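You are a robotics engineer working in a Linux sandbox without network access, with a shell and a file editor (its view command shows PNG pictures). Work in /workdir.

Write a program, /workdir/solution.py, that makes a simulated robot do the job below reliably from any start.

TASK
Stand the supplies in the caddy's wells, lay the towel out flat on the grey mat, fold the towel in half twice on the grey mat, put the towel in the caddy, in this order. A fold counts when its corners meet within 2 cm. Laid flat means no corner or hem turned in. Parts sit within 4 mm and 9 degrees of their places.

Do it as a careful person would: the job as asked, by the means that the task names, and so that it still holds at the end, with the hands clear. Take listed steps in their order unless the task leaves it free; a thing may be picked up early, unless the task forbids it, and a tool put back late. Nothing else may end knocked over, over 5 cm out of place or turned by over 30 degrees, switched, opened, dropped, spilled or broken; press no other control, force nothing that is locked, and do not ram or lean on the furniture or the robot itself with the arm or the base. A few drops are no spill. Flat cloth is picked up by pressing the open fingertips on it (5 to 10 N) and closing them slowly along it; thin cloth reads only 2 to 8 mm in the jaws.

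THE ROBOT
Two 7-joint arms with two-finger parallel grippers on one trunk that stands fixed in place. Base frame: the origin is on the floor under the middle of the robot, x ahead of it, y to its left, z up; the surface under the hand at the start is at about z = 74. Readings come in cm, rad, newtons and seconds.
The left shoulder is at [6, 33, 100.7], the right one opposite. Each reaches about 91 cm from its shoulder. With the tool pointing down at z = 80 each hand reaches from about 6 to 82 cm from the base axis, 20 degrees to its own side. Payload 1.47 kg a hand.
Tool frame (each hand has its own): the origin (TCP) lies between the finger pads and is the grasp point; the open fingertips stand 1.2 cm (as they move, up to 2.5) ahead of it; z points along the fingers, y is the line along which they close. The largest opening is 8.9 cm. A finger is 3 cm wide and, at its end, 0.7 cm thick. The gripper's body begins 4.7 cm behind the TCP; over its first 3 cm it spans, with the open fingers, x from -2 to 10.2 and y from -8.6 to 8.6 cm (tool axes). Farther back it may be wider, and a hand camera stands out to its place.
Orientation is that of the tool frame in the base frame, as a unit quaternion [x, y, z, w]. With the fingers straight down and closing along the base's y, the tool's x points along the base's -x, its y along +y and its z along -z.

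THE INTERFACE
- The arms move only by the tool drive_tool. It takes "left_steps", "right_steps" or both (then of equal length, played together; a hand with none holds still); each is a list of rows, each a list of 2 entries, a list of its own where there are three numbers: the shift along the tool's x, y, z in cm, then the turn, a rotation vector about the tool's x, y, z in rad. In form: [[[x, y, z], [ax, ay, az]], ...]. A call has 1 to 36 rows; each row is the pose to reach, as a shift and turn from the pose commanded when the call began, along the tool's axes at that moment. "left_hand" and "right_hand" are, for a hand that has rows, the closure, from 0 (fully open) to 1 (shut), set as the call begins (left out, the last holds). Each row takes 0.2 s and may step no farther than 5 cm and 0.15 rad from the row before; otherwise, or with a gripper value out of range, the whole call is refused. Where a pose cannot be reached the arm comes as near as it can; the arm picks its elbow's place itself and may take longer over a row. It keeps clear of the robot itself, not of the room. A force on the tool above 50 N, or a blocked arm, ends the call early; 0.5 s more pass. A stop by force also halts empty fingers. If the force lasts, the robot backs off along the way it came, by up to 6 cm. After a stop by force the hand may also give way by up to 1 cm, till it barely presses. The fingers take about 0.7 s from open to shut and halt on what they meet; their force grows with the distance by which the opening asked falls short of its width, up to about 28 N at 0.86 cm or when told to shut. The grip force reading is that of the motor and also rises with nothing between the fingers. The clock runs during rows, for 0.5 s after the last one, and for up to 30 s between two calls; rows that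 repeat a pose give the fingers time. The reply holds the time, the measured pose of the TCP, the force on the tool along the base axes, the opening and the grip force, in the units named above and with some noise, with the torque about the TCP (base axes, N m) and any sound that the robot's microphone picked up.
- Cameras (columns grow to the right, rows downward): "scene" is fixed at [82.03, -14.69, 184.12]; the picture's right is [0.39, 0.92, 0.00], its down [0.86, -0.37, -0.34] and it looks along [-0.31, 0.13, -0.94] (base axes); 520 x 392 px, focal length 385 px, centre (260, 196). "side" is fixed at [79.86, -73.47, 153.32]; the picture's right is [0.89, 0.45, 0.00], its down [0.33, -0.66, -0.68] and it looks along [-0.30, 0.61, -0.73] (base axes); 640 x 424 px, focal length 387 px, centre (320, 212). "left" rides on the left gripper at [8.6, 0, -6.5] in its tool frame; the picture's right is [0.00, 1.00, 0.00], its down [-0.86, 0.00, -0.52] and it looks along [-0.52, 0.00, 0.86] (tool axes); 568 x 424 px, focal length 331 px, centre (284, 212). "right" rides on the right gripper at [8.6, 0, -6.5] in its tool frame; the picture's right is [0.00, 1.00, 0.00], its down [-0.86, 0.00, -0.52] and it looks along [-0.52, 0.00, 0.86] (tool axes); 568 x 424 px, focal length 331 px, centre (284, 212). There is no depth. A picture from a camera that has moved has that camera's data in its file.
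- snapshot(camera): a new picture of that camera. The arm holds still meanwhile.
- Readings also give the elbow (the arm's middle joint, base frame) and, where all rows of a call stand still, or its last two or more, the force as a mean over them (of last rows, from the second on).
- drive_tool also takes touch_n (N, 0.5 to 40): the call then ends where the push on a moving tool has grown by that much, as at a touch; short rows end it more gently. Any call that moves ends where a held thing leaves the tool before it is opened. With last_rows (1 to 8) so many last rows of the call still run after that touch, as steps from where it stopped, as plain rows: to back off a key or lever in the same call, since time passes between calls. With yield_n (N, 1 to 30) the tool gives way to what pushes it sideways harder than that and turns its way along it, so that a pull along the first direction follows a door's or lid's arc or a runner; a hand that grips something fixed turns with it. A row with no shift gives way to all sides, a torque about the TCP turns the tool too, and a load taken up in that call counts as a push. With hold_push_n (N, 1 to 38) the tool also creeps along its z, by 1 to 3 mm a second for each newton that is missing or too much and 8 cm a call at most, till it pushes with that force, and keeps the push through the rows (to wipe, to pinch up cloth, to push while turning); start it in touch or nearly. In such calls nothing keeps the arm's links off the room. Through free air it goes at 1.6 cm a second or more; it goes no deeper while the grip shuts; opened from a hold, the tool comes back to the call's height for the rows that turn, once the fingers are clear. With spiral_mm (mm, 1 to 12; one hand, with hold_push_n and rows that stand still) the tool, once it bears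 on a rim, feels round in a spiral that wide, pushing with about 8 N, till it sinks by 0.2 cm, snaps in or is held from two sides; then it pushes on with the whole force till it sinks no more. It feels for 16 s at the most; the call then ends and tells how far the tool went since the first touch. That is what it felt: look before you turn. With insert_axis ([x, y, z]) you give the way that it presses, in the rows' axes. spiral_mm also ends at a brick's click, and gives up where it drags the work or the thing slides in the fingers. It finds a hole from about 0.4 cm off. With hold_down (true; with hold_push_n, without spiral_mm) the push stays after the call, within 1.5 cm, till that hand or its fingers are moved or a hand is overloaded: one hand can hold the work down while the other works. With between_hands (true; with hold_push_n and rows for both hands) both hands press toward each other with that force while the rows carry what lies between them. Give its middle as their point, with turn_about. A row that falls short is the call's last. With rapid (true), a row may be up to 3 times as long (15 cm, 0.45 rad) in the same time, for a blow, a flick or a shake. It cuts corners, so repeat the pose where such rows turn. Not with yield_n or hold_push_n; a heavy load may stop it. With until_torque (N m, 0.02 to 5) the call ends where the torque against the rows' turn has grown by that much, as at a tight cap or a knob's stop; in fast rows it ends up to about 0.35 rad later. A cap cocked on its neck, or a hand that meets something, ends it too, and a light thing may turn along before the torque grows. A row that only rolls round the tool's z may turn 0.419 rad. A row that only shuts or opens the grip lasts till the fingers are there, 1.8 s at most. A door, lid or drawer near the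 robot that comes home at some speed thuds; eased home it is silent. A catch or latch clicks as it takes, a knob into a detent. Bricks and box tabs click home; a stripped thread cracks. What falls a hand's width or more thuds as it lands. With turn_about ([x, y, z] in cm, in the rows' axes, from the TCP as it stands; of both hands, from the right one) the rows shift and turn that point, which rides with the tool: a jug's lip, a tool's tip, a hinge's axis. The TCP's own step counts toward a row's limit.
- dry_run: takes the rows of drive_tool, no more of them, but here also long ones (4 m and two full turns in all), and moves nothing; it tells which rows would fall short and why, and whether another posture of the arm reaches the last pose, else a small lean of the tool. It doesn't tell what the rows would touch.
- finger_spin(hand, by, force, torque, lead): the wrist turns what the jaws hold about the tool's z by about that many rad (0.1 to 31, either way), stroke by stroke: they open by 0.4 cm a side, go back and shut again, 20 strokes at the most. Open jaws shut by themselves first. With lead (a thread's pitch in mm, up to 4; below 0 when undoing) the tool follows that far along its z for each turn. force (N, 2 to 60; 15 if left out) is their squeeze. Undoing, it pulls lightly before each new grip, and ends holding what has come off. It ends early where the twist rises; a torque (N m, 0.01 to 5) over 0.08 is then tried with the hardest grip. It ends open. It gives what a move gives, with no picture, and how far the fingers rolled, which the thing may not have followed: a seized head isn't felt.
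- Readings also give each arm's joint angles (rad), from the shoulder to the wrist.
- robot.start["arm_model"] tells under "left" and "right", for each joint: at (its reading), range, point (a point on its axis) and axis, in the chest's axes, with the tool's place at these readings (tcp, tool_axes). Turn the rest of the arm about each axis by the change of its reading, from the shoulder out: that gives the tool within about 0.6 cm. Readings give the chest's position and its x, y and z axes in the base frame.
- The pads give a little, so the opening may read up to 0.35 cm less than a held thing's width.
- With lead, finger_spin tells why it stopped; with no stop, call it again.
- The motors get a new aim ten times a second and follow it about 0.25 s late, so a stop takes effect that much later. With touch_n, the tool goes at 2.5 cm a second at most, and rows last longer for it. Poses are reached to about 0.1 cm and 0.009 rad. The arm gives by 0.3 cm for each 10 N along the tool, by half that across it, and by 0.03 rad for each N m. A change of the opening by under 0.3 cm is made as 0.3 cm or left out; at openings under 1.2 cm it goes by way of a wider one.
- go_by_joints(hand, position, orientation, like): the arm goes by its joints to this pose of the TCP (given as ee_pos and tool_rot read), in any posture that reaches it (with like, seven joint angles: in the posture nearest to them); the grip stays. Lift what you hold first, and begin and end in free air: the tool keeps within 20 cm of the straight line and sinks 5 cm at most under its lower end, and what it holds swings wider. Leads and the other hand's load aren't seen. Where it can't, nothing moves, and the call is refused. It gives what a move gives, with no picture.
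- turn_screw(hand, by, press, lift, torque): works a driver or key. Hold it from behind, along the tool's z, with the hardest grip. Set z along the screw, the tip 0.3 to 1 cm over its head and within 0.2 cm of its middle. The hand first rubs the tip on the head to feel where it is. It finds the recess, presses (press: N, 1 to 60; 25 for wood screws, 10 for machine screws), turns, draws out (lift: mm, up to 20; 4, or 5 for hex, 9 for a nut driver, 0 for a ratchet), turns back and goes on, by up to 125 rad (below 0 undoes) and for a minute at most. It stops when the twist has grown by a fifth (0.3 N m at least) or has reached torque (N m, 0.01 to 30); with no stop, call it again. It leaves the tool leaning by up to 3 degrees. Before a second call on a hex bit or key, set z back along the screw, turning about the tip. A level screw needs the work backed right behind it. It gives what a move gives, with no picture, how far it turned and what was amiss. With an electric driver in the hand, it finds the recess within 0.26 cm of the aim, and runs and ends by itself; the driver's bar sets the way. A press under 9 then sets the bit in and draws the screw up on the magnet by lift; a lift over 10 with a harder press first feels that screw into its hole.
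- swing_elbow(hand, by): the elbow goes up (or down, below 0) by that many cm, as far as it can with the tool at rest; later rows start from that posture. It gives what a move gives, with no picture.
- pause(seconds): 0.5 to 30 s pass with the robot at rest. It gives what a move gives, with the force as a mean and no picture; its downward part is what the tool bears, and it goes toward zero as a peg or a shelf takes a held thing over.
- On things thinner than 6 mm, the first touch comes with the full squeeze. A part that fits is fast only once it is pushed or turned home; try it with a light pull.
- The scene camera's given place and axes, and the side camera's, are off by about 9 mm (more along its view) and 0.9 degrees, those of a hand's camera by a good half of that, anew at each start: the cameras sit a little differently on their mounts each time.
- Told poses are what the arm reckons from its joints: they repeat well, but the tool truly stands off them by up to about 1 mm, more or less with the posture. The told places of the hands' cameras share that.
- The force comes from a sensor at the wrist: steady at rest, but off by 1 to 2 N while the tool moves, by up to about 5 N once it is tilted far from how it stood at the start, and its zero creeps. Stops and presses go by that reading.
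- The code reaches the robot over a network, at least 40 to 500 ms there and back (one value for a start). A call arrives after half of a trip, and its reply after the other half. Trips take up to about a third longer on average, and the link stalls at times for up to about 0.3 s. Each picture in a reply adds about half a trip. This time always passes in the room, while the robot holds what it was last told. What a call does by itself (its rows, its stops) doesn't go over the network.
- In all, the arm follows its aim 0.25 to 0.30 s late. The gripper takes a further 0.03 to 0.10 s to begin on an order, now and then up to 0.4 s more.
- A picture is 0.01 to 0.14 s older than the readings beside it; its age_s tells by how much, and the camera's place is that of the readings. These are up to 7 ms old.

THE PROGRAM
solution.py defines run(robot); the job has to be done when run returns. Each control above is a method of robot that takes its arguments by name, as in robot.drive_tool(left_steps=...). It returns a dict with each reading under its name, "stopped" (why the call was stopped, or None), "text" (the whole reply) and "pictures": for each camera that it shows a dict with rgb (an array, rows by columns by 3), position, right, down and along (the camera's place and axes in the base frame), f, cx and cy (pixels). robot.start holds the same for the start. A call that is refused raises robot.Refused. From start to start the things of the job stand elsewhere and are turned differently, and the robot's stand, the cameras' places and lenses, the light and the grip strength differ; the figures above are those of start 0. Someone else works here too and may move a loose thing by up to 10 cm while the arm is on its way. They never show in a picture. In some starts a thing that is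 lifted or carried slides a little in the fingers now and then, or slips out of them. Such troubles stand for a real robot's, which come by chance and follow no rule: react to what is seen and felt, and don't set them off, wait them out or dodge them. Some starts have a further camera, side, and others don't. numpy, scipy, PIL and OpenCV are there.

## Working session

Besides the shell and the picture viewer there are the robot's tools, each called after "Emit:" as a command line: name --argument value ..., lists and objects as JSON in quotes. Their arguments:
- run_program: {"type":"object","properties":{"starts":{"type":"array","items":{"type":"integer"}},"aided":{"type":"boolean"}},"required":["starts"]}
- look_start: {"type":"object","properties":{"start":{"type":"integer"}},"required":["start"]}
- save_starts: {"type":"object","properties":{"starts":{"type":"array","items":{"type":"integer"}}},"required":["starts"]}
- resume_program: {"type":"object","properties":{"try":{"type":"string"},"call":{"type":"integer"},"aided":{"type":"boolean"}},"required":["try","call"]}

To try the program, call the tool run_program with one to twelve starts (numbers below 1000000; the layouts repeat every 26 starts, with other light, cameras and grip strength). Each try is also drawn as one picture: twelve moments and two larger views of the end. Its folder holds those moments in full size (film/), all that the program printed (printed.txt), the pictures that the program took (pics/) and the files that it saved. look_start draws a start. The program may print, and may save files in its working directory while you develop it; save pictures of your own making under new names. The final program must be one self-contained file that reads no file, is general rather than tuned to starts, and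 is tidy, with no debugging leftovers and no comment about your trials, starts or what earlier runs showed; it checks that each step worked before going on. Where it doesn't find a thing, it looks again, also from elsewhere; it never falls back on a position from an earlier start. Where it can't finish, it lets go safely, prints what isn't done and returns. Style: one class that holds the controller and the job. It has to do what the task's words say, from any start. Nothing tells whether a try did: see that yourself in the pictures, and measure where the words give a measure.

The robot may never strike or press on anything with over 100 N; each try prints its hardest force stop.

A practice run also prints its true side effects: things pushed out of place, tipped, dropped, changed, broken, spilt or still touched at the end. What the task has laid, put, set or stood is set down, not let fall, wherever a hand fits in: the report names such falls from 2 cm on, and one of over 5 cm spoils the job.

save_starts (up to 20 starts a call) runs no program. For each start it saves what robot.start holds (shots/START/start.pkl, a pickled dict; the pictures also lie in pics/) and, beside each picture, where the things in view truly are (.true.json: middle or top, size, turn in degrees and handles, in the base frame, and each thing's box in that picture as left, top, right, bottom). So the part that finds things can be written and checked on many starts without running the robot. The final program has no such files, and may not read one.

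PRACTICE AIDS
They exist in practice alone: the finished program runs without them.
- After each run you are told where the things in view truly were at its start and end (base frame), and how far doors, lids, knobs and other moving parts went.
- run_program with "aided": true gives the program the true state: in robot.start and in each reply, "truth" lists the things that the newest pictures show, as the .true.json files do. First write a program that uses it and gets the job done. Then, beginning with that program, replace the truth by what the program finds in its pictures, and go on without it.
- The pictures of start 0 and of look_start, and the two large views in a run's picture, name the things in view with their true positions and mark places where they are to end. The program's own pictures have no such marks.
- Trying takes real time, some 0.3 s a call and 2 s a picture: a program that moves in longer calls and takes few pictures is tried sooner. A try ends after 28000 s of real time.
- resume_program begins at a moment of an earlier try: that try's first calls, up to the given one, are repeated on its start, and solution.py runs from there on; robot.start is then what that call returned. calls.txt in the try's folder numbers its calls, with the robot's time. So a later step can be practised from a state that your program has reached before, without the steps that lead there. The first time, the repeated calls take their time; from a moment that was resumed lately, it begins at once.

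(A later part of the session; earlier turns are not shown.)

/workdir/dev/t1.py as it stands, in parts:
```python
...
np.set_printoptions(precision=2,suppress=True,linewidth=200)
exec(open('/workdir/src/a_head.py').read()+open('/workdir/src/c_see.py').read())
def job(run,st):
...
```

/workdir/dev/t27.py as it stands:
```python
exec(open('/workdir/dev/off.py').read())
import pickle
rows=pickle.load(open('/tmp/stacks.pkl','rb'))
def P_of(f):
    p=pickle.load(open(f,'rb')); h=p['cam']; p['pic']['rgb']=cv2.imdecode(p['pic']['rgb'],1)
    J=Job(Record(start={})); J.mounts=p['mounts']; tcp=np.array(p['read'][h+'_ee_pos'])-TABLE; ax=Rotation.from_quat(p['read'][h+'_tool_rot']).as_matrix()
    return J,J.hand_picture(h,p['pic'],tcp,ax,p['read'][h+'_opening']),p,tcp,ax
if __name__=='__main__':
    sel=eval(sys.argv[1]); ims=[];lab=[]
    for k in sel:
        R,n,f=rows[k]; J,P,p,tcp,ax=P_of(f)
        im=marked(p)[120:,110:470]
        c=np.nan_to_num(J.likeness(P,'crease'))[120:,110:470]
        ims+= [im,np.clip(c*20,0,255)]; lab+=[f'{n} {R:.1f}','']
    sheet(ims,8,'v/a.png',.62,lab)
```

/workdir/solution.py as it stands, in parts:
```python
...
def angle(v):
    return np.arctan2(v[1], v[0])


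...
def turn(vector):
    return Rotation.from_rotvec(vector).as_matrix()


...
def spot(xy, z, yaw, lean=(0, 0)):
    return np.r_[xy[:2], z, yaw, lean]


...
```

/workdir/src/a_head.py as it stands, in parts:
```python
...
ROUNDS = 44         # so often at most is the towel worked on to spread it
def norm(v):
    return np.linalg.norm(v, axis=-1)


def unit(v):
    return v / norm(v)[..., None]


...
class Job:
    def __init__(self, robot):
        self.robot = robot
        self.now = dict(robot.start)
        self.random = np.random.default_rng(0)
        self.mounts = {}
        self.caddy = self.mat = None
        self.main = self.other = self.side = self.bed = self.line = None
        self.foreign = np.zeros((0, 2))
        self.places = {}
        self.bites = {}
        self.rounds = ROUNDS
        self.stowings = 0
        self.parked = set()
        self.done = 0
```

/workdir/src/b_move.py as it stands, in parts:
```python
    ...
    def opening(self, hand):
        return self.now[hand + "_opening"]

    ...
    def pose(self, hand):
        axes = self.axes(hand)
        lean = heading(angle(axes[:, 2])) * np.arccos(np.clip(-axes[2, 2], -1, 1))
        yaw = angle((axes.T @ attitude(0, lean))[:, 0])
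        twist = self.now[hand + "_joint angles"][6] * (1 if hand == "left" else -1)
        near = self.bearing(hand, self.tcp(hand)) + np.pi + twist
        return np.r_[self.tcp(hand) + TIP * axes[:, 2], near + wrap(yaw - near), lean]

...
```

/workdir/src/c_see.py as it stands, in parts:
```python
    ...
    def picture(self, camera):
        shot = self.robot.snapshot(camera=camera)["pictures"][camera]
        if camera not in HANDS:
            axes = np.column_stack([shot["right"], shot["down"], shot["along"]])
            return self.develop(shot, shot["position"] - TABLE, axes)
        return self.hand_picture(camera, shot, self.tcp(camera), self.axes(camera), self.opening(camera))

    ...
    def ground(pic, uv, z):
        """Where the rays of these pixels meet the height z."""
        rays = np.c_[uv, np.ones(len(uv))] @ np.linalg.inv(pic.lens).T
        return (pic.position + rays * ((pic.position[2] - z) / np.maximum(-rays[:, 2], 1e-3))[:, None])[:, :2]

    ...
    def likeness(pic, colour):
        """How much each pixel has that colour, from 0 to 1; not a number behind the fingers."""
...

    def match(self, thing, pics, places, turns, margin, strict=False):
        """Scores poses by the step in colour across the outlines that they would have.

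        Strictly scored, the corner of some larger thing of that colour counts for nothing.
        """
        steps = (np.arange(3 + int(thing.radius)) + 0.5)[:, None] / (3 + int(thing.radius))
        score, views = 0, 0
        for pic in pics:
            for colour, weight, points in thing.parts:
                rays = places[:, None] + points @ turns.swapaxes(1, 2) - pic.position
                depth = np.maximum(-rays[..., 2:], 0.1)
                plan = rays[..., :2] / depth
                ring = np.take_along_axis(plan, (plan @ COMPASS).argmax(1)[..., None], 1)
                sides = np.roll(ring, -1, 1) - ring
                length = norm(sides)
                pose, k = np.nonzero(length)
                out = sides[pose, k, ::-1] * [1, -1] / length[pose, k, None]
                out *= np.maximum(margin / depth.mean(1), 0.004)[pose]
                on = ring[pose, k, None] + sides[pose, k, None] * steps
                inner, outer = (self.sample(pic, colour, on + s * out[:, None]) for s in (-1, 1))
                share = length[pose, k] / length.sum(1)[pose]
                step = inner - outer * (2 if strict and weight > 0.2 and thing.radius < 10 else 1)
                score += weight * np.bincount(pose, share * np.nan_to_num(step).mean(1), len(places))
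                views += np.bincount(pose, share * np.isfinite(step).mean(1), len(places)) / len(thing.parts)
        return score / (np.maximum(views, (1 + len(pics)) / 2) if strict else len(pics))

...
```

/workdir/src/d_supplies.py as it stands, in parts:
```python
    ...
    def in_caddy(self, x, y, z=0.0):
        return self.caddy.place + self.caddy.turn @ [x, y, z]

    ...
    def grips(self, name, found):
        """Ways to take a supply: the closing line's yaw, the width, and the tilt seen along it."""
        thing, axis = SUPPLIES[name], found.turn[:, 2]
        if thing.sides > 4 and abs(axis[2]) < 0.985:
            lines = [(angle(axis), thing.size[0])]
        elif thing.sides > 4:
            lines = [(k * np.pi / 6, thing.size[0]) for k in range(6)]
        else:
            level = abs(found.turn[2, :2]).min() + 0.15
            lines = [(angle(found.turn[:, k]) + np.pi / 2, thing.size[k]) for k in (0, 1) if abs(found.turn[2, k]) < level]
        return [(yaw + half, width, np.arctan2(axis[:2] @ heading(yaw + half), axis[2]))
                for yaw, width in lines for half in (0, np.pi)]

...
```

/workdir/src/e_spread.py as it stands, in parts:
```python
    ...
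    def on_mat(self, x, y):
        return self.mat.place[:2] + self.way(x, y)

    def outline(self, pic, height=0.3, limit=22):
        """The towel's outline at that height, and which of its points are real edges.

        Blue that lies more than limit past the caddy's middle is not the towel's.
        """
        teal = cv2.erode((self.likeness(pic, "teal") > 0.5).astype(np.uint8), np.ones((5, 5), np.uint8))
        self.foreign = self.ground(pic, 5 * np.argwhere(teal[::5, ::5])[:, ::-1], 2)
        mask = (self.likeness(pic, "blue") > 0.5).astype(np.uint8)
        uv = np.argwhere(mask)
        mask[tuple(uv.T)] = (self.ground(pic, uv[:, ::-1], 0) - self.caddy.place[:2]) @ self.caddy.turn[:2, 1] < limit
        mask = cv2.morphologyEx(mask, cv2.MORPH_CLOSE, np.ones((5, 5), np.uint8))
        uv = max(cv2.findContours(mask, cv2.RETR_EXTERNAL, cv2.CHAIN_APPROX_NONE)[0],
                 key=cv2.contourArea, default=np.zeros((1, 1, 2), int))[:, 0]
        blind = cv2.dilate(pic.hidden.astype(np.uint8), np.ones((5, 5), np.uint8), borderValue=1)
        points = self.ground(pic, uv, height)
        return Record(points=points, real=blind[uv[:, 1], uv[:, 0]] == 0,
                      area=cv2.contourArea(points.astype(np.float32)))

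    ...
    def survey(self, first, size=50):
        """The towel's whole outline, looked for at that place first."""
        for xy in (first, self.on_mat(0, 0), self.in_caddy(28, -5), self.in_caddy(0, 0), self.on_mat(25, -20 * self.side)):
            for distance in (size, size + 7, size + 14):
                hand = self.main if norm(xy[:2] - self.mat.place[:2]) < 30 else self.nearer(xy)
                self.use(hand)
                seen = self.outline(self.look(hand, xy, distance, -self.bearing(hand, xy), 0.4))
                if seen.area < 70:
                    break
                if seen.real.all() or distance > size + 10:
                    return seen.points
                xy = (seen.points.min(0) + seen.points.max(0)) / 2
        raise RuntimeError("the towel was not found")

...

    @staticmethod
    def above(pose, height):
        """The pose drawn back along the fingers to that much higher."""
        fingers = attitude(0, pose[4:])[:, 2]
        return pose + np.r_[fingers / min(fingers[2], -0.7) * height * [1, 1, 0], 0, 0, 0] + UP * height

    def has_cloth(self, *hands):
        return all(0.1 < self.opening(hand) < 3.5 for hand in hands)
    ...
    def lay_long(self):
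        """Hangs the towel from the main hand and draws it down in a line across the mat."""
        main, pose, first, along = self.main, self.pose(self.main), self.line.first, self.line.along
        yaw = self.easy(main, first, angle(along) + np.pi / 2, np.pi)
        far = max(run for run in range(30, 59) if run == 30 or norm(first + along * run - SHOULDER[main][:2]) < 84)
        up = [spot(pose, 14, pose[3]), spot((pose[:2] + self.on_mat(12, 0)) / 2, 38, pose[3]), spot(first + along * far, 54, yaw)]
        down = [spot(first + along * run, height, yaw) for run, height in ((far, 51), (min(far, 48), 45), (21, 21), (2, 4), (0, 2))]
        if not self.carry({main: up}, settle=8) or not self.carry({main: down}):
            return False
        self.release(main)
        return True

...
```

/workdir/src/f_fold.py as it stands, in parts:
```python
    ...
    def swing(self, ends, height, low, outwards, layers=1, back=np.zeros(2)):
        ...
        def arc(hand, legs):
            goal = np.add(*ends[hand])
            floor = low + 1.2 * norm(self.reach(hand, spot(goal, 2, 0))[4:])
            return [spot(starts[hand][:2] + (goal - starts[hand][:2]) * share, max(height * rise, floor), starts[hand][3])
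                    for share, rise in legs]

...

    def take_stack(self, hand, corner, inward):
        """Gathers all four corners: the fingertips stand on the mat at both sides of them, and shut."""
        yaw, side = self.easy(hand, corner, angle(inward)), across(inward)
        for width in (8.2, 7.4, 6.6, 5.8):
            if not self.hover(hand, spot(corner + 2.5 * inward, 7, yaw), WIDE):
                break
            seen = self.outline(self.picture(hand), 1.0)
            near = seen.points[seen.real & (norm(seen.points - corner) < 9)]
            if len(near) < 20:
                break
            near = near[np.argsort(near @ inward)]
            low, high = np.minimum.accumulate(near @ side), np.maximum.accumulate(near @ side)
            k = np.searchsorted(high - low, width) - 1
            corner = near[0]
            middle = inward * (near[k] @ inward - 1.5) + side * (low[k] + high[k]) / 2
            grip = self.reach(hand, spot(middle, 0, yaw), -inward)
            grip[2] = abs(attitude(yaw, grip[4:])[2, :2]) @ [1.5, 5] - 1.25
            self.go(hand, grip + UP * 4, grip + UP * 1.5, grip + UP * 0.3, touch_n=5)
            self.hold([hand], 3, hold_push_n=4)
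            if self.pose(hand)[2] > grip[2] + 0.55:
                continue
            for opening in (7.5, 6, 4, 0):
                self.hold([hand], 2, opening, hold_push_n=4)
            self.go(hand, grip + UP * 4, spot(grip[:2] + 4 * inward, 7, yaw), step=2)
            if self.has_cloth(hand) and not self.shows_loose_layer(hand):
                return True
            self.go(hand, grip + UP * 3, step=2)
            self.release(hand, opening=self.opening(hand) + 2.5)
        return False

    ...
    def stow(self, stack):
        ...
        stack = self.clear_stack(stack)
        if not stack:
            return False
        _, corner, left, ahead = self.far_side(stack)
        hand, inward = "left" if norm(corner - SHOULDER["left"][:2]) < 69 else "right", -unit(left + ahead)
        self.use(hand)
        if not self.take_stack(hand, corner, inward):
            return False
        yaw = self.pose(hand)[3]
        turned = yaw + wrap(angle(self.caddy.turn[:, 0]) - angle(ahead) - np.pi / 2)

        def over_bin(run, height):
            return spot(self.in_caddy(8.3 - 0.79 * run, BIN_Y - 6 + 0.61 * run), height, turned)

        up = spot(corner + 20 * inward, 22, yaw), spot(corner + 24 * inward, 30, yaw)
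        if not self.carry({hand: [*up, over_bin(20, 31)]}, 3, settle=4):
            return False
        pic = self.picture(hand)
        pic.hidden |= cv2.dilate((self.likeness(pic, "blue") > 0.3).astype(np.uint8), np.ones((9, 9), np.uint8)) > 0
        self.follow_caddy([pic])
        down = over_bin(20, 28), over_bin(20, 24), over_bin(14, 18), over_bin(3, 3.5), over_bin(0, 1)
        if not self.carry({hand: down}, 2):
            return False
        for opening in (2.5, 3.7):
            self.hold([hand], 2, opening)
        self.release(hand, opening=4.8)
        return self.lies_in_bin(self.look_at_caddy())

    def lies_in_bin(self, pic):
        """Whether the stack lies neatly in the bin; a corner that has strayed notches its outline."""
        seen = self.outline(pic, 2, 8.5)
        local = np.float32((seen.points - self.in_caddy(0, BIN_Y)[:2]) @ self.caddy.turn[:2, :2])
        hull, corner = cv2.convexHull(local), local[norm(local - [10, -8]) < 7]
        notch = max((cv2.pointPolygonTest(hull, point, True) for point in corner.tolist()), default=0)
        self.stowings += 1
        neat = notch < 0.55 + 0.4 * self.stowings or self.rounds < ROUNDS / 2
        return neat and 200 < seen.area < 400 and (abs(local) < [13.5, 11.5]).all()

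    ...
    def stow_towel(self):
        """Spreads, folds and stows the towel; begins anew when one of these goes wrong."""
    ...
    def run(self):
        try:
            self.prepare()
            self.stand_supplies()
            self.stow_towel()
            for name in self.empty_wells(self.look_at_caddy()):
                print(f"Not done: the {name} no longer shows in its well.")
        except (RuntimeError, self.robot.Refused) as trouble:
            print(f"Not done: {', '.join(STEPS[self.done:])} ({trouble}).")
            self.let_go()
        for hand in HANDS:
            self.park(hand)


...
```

```bash
cd /workdir && cp -r src /tmp/src_036 && grep -nE "^ *<(pick|put|looks_seated|hunt|examine|stand_supply|search)|^ *>(stand_supply|hunt)|SHORT" runs/036_start209/log.txt | cut -c1-170 | head -60; python3 - <<'E'
import re
def sub(f,a,b):
    s=open(f).read(); assert s.count(a)==1,(f,a,s.count(a)); open(f,'w').write(s.replace(a,b))
sub('src/a_head.py',"        self.stowings = 0\n","        self.misfit = 0.0\n")
sub('src/c_see.py','''    def match(self, thing, pics''','''    @staticmethod
    def border(mask):
        """The pixels round the largest patch of a mask."""
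        return max(cv2.findContours(mask, cv2.RETR_EXTERNAL, cv2.CHAIN_APPROX_NONE)[0],
                   key=cv2.contourArea, default=np.zeros((1, 1, 2), int))[:, 0]

    def match(self, thing, pics''')
sub('src/e_spread.py','''        mask = cv2.morphologyEx(mask, cv2.MORPH_CLOSE, np.ones((5, 5), np.uint8))
        uv = max(cv2.findContours(mask, cv2.RETR_EXTERNAL, cv2.CHAIN_APPROX_NONE)[0],
                 key=cv2.contourArea, default=np.zeros((1, 1, 2), int))[:, 0]
''','''        uv = self.border(cv2.morphologyEx(mask, cv2.MORPH_CLOSE, np.ones((5, 5), np.uint8)))
''')
sub('src/f_fold.py','''    def take_stack(self, hand, corner, inward):''','''    def leeway(self):
        """By how much the demands on a neat stack are eased as the rounds run out."""
        return 0.1 * max(ROUNDS - self.rounds - 10, 0)

    def corners_meet(self, pic, inward):
        """Whether the top corner, the tip of the largest smooth patch, lies close to the outermost one."""
        smooth = ((self.likeness(pic, "crease") < 3.5) & (self.likeness(pic, "blue") > 0.5)).astype(np.uint8)
        smooth = cv2.morphologyEx(cv2.medianBlur(smooth, 3), cv2.MORPH_OPEN, np.ones((7, 7), np.uint8))
        top, whole = self.ground(pic, self.border(smooth), 2.4), self.outline(pic).points
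        self.misfit = norm(top[np.argmin(top @ inward)] - whole[np.argmin(whole @ inward)])
        return self.misfit < 1.75 + self.leeway()

    def take_stack(self, hand, corner, inward):''')
sub('src/f_fold.py','''            seen = self.outline(self.picture(hand), 1.0)
            near = seen.points[seen.real & (norm(seen.points - corner) < 9)]
            if len(near) < 20:
''','''            pic = self.picture(hand)
            seen = self.outline(pic, 1.0)
            near = seen.points[seen.real & (norm(seen.points - corner) < 9)]
            if len(near) < 20 or not self.corners_meet(pic, inward):
''')
sub('src/f_fold.py','''        yaw = self.pose(hand)[3]
        turned''','''        yaw, thickness = self.pose(hand)[3], self.opening(hand)
        turned''')
sub('src/f_fold.py','''over_bin(20, 31)]}, 3, settle=4):''','''over_bin(20, 31)]}, 3, settle=4) or self.opening(hand) < 0.7 * thickness:''')
sub('src/f_fold.py','''        self.stowings += 1
        neat = notch < 0.55 + 0.4 * self.stowings or self.rounds < ROUNDS / 2
        return neat and 200''','''        return notch < 0.95 + self.leeway() and 200''')
sub('src/f_fold.py','''            self.stow_towel()
''','''            self.stow_towel()
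            if self.misfit > 2:
                print(f"Not done: the fold's corners showed {self.misfit:.1f} cm apart.")
''')
E
cat > dev/t30.py <<'E'
__name__='x'
exec(open('/workdir/dev/t27.py').read())
seen=set(); out=[]
for R,n,f in sorted(rows,key=lambda r:r[2]):
    if n.startswith('035') and n in seen: continue
    seen.add(n)
    J,P,p,tcp,ax=P_of(f); J.caddy=Record(place=np.array([0,500,0]),turn=np.eye(3))
    ok=J.corners_meet(P,-unit(ax[:2,0])); out.append((J.misfit,R,n))
for o in sorted(out,reverse=True): print('%.1f/%.1f %s'%o,end=' | ')
E
python3 dev/t30.py; sh mk.sh; python3 dev/mock.py 2>&1 | tail -20
```

```text
45:<search {place=[44.62 18.89  0.  ] turn=(yaw-0 z[0. 0. 1.]) score=0.79}
74:>stand_supply spares case
91: <pick {hand=left grip=[61.8  38.75  2.2   3.    0.   -0.  ] width=2.20 xy=None lean=0.00 yaw=7.85 place=[-0.   -0.   -0.15] turn=(yaw0 z[ 0.  0. -1.]) cost=2.11}
94: <put False
99: >hunt spares case
147:  <examine {place=[43.82 29.63  3.37] turn=(yaw-91 z[-1.    0.02 -0.07]) score=1.15}
148: <hunt None
165: <pick {hand=left grip=[43.8  29.66  2.77  3.08  0.   -0.  ] width=5.00 xy=[44.22 15.33  0.  ] lean=-0.07 yaw=4.71 place=[-0.    0.   -0.64] turn=(yaw90 z[-1.    0.  
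182: <put True
187: >hunt spares case
235:  <examine {place=[44.23 15.38  1.5 ] turn=(yaw-1 z[-0.01 -1.    0.  ]) score=1.14}
236: <hunt None
253: <pick {hand=left grip=[44.21 15.97  2.    4.7   0.01  1.05] width=5.00 xy=[44.43 13.43  0.  ] lean=-0.52 yaw=1.57 place=[-0.68 -0.   -0.21] turn=(yaw90 z[-0.5  -0.  
267: <put True
272: >hunt spares case
318:  <examine {place=[44.41 13.42  2.7 ] turn=(yaw1 z[0. 0. 1.]) score=0.76}
319: <hunt None
336: <pick {hand=left grip=[44.52 13.35  2.6   3.14  0.    0.  ] width=2.20 xy=None lean=0.00 yaw=7.85 place=[ 0.    0.   -0.09] turn=(yaw-0 z[ 0.  0. -1.]) cost=0.59}
350: <put True
361: <looks_seated True
362:<stand_supply None
363:>stand_supply cell tester
380: <pick {hand=left grip=[70.9  36.94  3.    3.01  0.   -0.  ] width=1.30 xy=None lean=0.00 yaw=7.85 place=[ 0.    0.   -0.26] turn=(yaw-0 z[ 0.  0. -1.]) cost=0.25}
394: <put True
405: <looks_seated True
406:<stand_supply None
407:>stand_supply receiver battery
424: <pick {hand=left grip=[60.52 32.36  2.7   3.24  0.    0.  ] width=3.00 xy=None lean=0.00 yaw=9.42 place=[ 0. -0.  0.] turn=(yaw180 z[ 0.  0. -1.]) cost=0.76}
438: <put True
449: <looks_seated True
450:<stand_supply None
451:>stand_supply grease pot
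468: <pick {hand=left grip=[75.15 31.02  2.6   3.14  0.   -0.  ] width=3.90 xy=None lean=0.00 yaw=3.14 place=[-0.    0.    0.24] turn=(yaw-154 z[ 0.  0. -1.]) cost=1.03}
482: <put True
493: <looks_seated True
494:<stand_supply None
495:>stand_supply shaft oiler
512: <pick {hand=left grip=[35.1  39.17  2.7   3.14  0.   -0.  ] width=2.60 xy=None lean=0.00 yaw=3.14 place=[ 0.   -0.   -0.12] turn=(yaw86 z[ 0.  0. -1.]) cost=0.54}
530: <put True
541: <looks_seated True
542:<stand_supply None
593:<search {place=[ 53.28 -19.51   0.  ] turn=(yaw-0 z[0. 0. 1.]) score=0.33}
3.8/3.8 032 46 | 3.0/-1.0 036 206 | 2.6/2.0 032 20 | 2.5/-1.0 036 202 | 2.3/1.8 028 128 | 2.1/-1.0 036 207 | 2.0/1.7 030 176 | 2.0/1.6 030 142 | 1.8/2.6 035 129 | 1.6/1.9 028 115 | 1.5/1.5 030 154 | 1.5/1.5 030 169 | 1.5/1.8 035 11 | 1.5/1.5 030 154 | 1.4/1.6 028 143 | 1.4/1.8 028 122 | 1.4/1.5 028 115 | 1.3/1.7 035 0 | 1.3/1.3 035 15 | 1.3/2.5 028 128 | 1.3/1.4 028 112 | 1.3/-1.0 036 201 | 1.3/1.4 035 7 | 1.3/1.4 035 25 | 1.2/1.5 030 134 | 1.2/1.6 028 122 | 1.2/1.4 030 131 | 1.1/1.3 030 147 | 1.1/-1.0 036 200 | 1.1/1.7 030 150 | 1.1/1.1 032 72 | 1.1/-1.0 036 208 | 1.1/1.1 030 136 | 1.1/-1.0 036 205 | 1.0/1.4 030 169 | 1.0/1.2 035 9 | 1.0/1.6 028 120 | 1.0/1.7 028 119 | 1.0/0.9 032 155 | 1.0/1.4 028 127 | 0.9/-1.0 036 209 | 0.9/1.4 030 136 | 0.9/1.2 035 10 | 0.9/1.4 028 116 | 0.9/1.0 035 6 | 0.9/1.6 030 142 | 0.9/-1.0 036 211 | 0.9/1.6 030 131 | 0.9/-1.0 036 201 | 0.8/1.3 035 5 | 0.8/-1.0 036 204 | 0.8/-1.0 036 210 | 0.8/-1.0 036 206 | 0.8/-1.0 036 203 | 0.7/0.9 035 3 | 0.6/-1.0 036 204 | 0.6/1.5 028 108 | 0.6/1.1 028 127 | 0.5/1.2 030 144 | 0.3/0.7 028 120 | 1393 solution.py
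stow False
True
out True
release at [ 0.24 -0.06  4.    3.52 -0.    0.  ] -0.0
['spares case', 'cell tester', 'receiver battery', 'grease pot', 'shaft oiler'] 339.7999999999998
start 25 [-8.4  1.7]
heap True
[ 39.93 -42.2 ] [ 0.6 -0.8] [0.8 0.6]
diag True
hem False
hem False
smooth [39.61 31.19 39.57 31.16]
f1 True
f2 True
[20.17 15.82 20.23 15.91]
stow False
True
out True
release at [ 0.19 -0.04  4.    3.35 -0.    0.  ] -0.0
['spares case', 'cell tester', 'receiver battery', 'grease pot', 'shaft oiler'] 325.39999999999986
```

```bash
cd /workdir && awk 'length>120{print FILENAME": "FNR": "length}' src/*.py; python3 -m pyflakes solution.py 2>&1 | head; grep -n "stowings" -r src dev/hooks.py dev/tell.py; sed -n '/def stow(self/,/def lies_in_bin/p' src/f_fold.py
```

```text
src/d_supplies.py: 155: 123
src/e_spread.py: 60: 123
src/e_spread.py: 235: 130
src/e_spread.py: 236: 132
src/f_fold.py: 15: 122
python3.13: No module named pyflakes
    def stow(self, stack):
        """Hangs the stack from its corners, turns it a quarter and draws it down into the bin."""
        self.look_at_caddy()
        stack = self.clear_stack(stack)
        if not stack:
            return False
        _, corner, left, ahead = self.far_side(stack)
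        hand, inward = "left" if norm(corner - SHOULDER["left"][:2]) < 69 else "right", -unit(left + ahead)
        self.use(hand)
        if not self.take_stack(hand, corner, inward):
            return False
        yaw, thickness = self.pose(hand)[3], self.opening(hand)
        turned = yaw + wrap(angle(self.caddy.turn[:, 0]) - angle(ahead) - np.pi / 2)

        def over_bin(run, height):
            return spot(self.in_caddy(8.3 - 0.79 * run, BIN_Y - 6 + 0.61 * run), height, turned)

        up = spot(corner + 20 * inward, 22, yaw), spot(corner + 24 * inward, 30, yaw)
        if not self.carry({hand: [*up, over_bin(20, 31)]}, 3, settle=4) or self.opening(hand) < 0.7 * thickness:
            return False
        pic = self.picture(hand)
        pic.hidden |= cv2.dilate((self.likeness(pic, "blue") > 0.3).astype(np.uint8), np.ones((9, 9), np.uint8)) > 0
        self.follow_caddy([pic])
        down = over_bin(20, 28), over_bin(20, 24), over_bin(14, 18), over_bin(3, 3.5), over_bin(0, 1)
        if not self.carry({hand: down}, 2):
            return False
        for opening in (2.5, 3.7):
            self.hold([hand], 2, opening)
        self.release(hand, opening=4.8)
        return self.lies_in_bin(self.look_at_caddy())

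    def lies_in_bin(self, pic):
```

```bash
cd /workdir && python3 - <<'E'
def sub(f,a,b):
    s=open(f).read(); assert s.count(a)==1,(f,a,s.count(a)); open(f,'w').write(s.replace(a,b))
sub('src/d_supplies.py','''            lines = [(angle(found.turn[:, k]) + np.pi / 2, thing.size[k]) for k in (0, 1) if abs(found.turn[2, k]) < level]
''','''            lines = [(angle(found.turn[:, k]) + np.pi / 2, thing.size[k])
                     for k in (0, 1) if abs(found.turn[2, k]) < level]
''')
sub('src/e_spread.py','''        for xy in (first, self.on_mat(0, 0), self.in_caddy(28, -5), self.in_caddy(0, 0), self.on_mat(25, -20 * self.side)):
''','''        for xy in (first, self.on_mat(0, 0), self.in_caddy(28, -5), self.in_caddy(0, 0),
                   self.on_mat(25, -20 * self.side)):
''')
sub('src/e_spread.py','''spot((pose[:2] + self.on_mat(12, 0)) / 2, 38, pose[3]), spot(first''','''spot((pose[:2] + self.on_mat(12, 0)) / 2, 38, pose[3]),
              spot(first''')
sub('src/e_spread.py','''height, yaw) for run, height in ((far, 51)''','''height, yaw)
                for run, height in ((far, 51)''')
sub('src/f_fold.py','''max(height * rise, floor), starts[hand][3])
                    for share, rise in legs]''','''max(height * rise, floor),
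                         starts[hand][3]) for share, rise in legs]''')
sub('src/f_fold.py','''        """Hangs the stack from its corners, turns it a quarter and draws it down into the bin."""
''','''        """Hangs the stack from its corners, turns it a quarter and draws it down into the bin.

        A grip that has grown much thinner while lifting has lost a layer.
        """
''')
sub('src/f_fold.py','''        """Gathers all four corners: the fingertips stand on the mat at both sides of them, and shut."""''','''        """Gathers all four corners, if they meet: the fingertips stand on the mat beside them, and shut."""''')
E
sh mk.sh; python3 dev/mock.py 2>&1 | tail -8; awk 'length>120' solution.py; grep -nE "print|open\(|import" solution.py
```

```text
1400 solution.py
f1 True
f2 True
[20.17 15.82 20.23 15.91]
stow False
True
out True
release at [ 0.19 -0.04  4.    3.35 -0.    0.  ] -0.0
['spares case', 'cell tester', 'receiver battery', 'grease pot', 'shaft oiler'] 325.39999999999986
7:from types import SimpleNamespace as Record
9:import cv2
10:import numpy as np
11:from scipy.spatial.transform import Rotation
1389:                print(f"Not done: the fold's corners showed {self.misfit:.1f} cm apart.")
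1391:                print(f"Not done: the {name} no longer shows in its well.")
1393:            print(f"Not done: {', '.join(STEPS[self.done:])} ({trouble}).")
```

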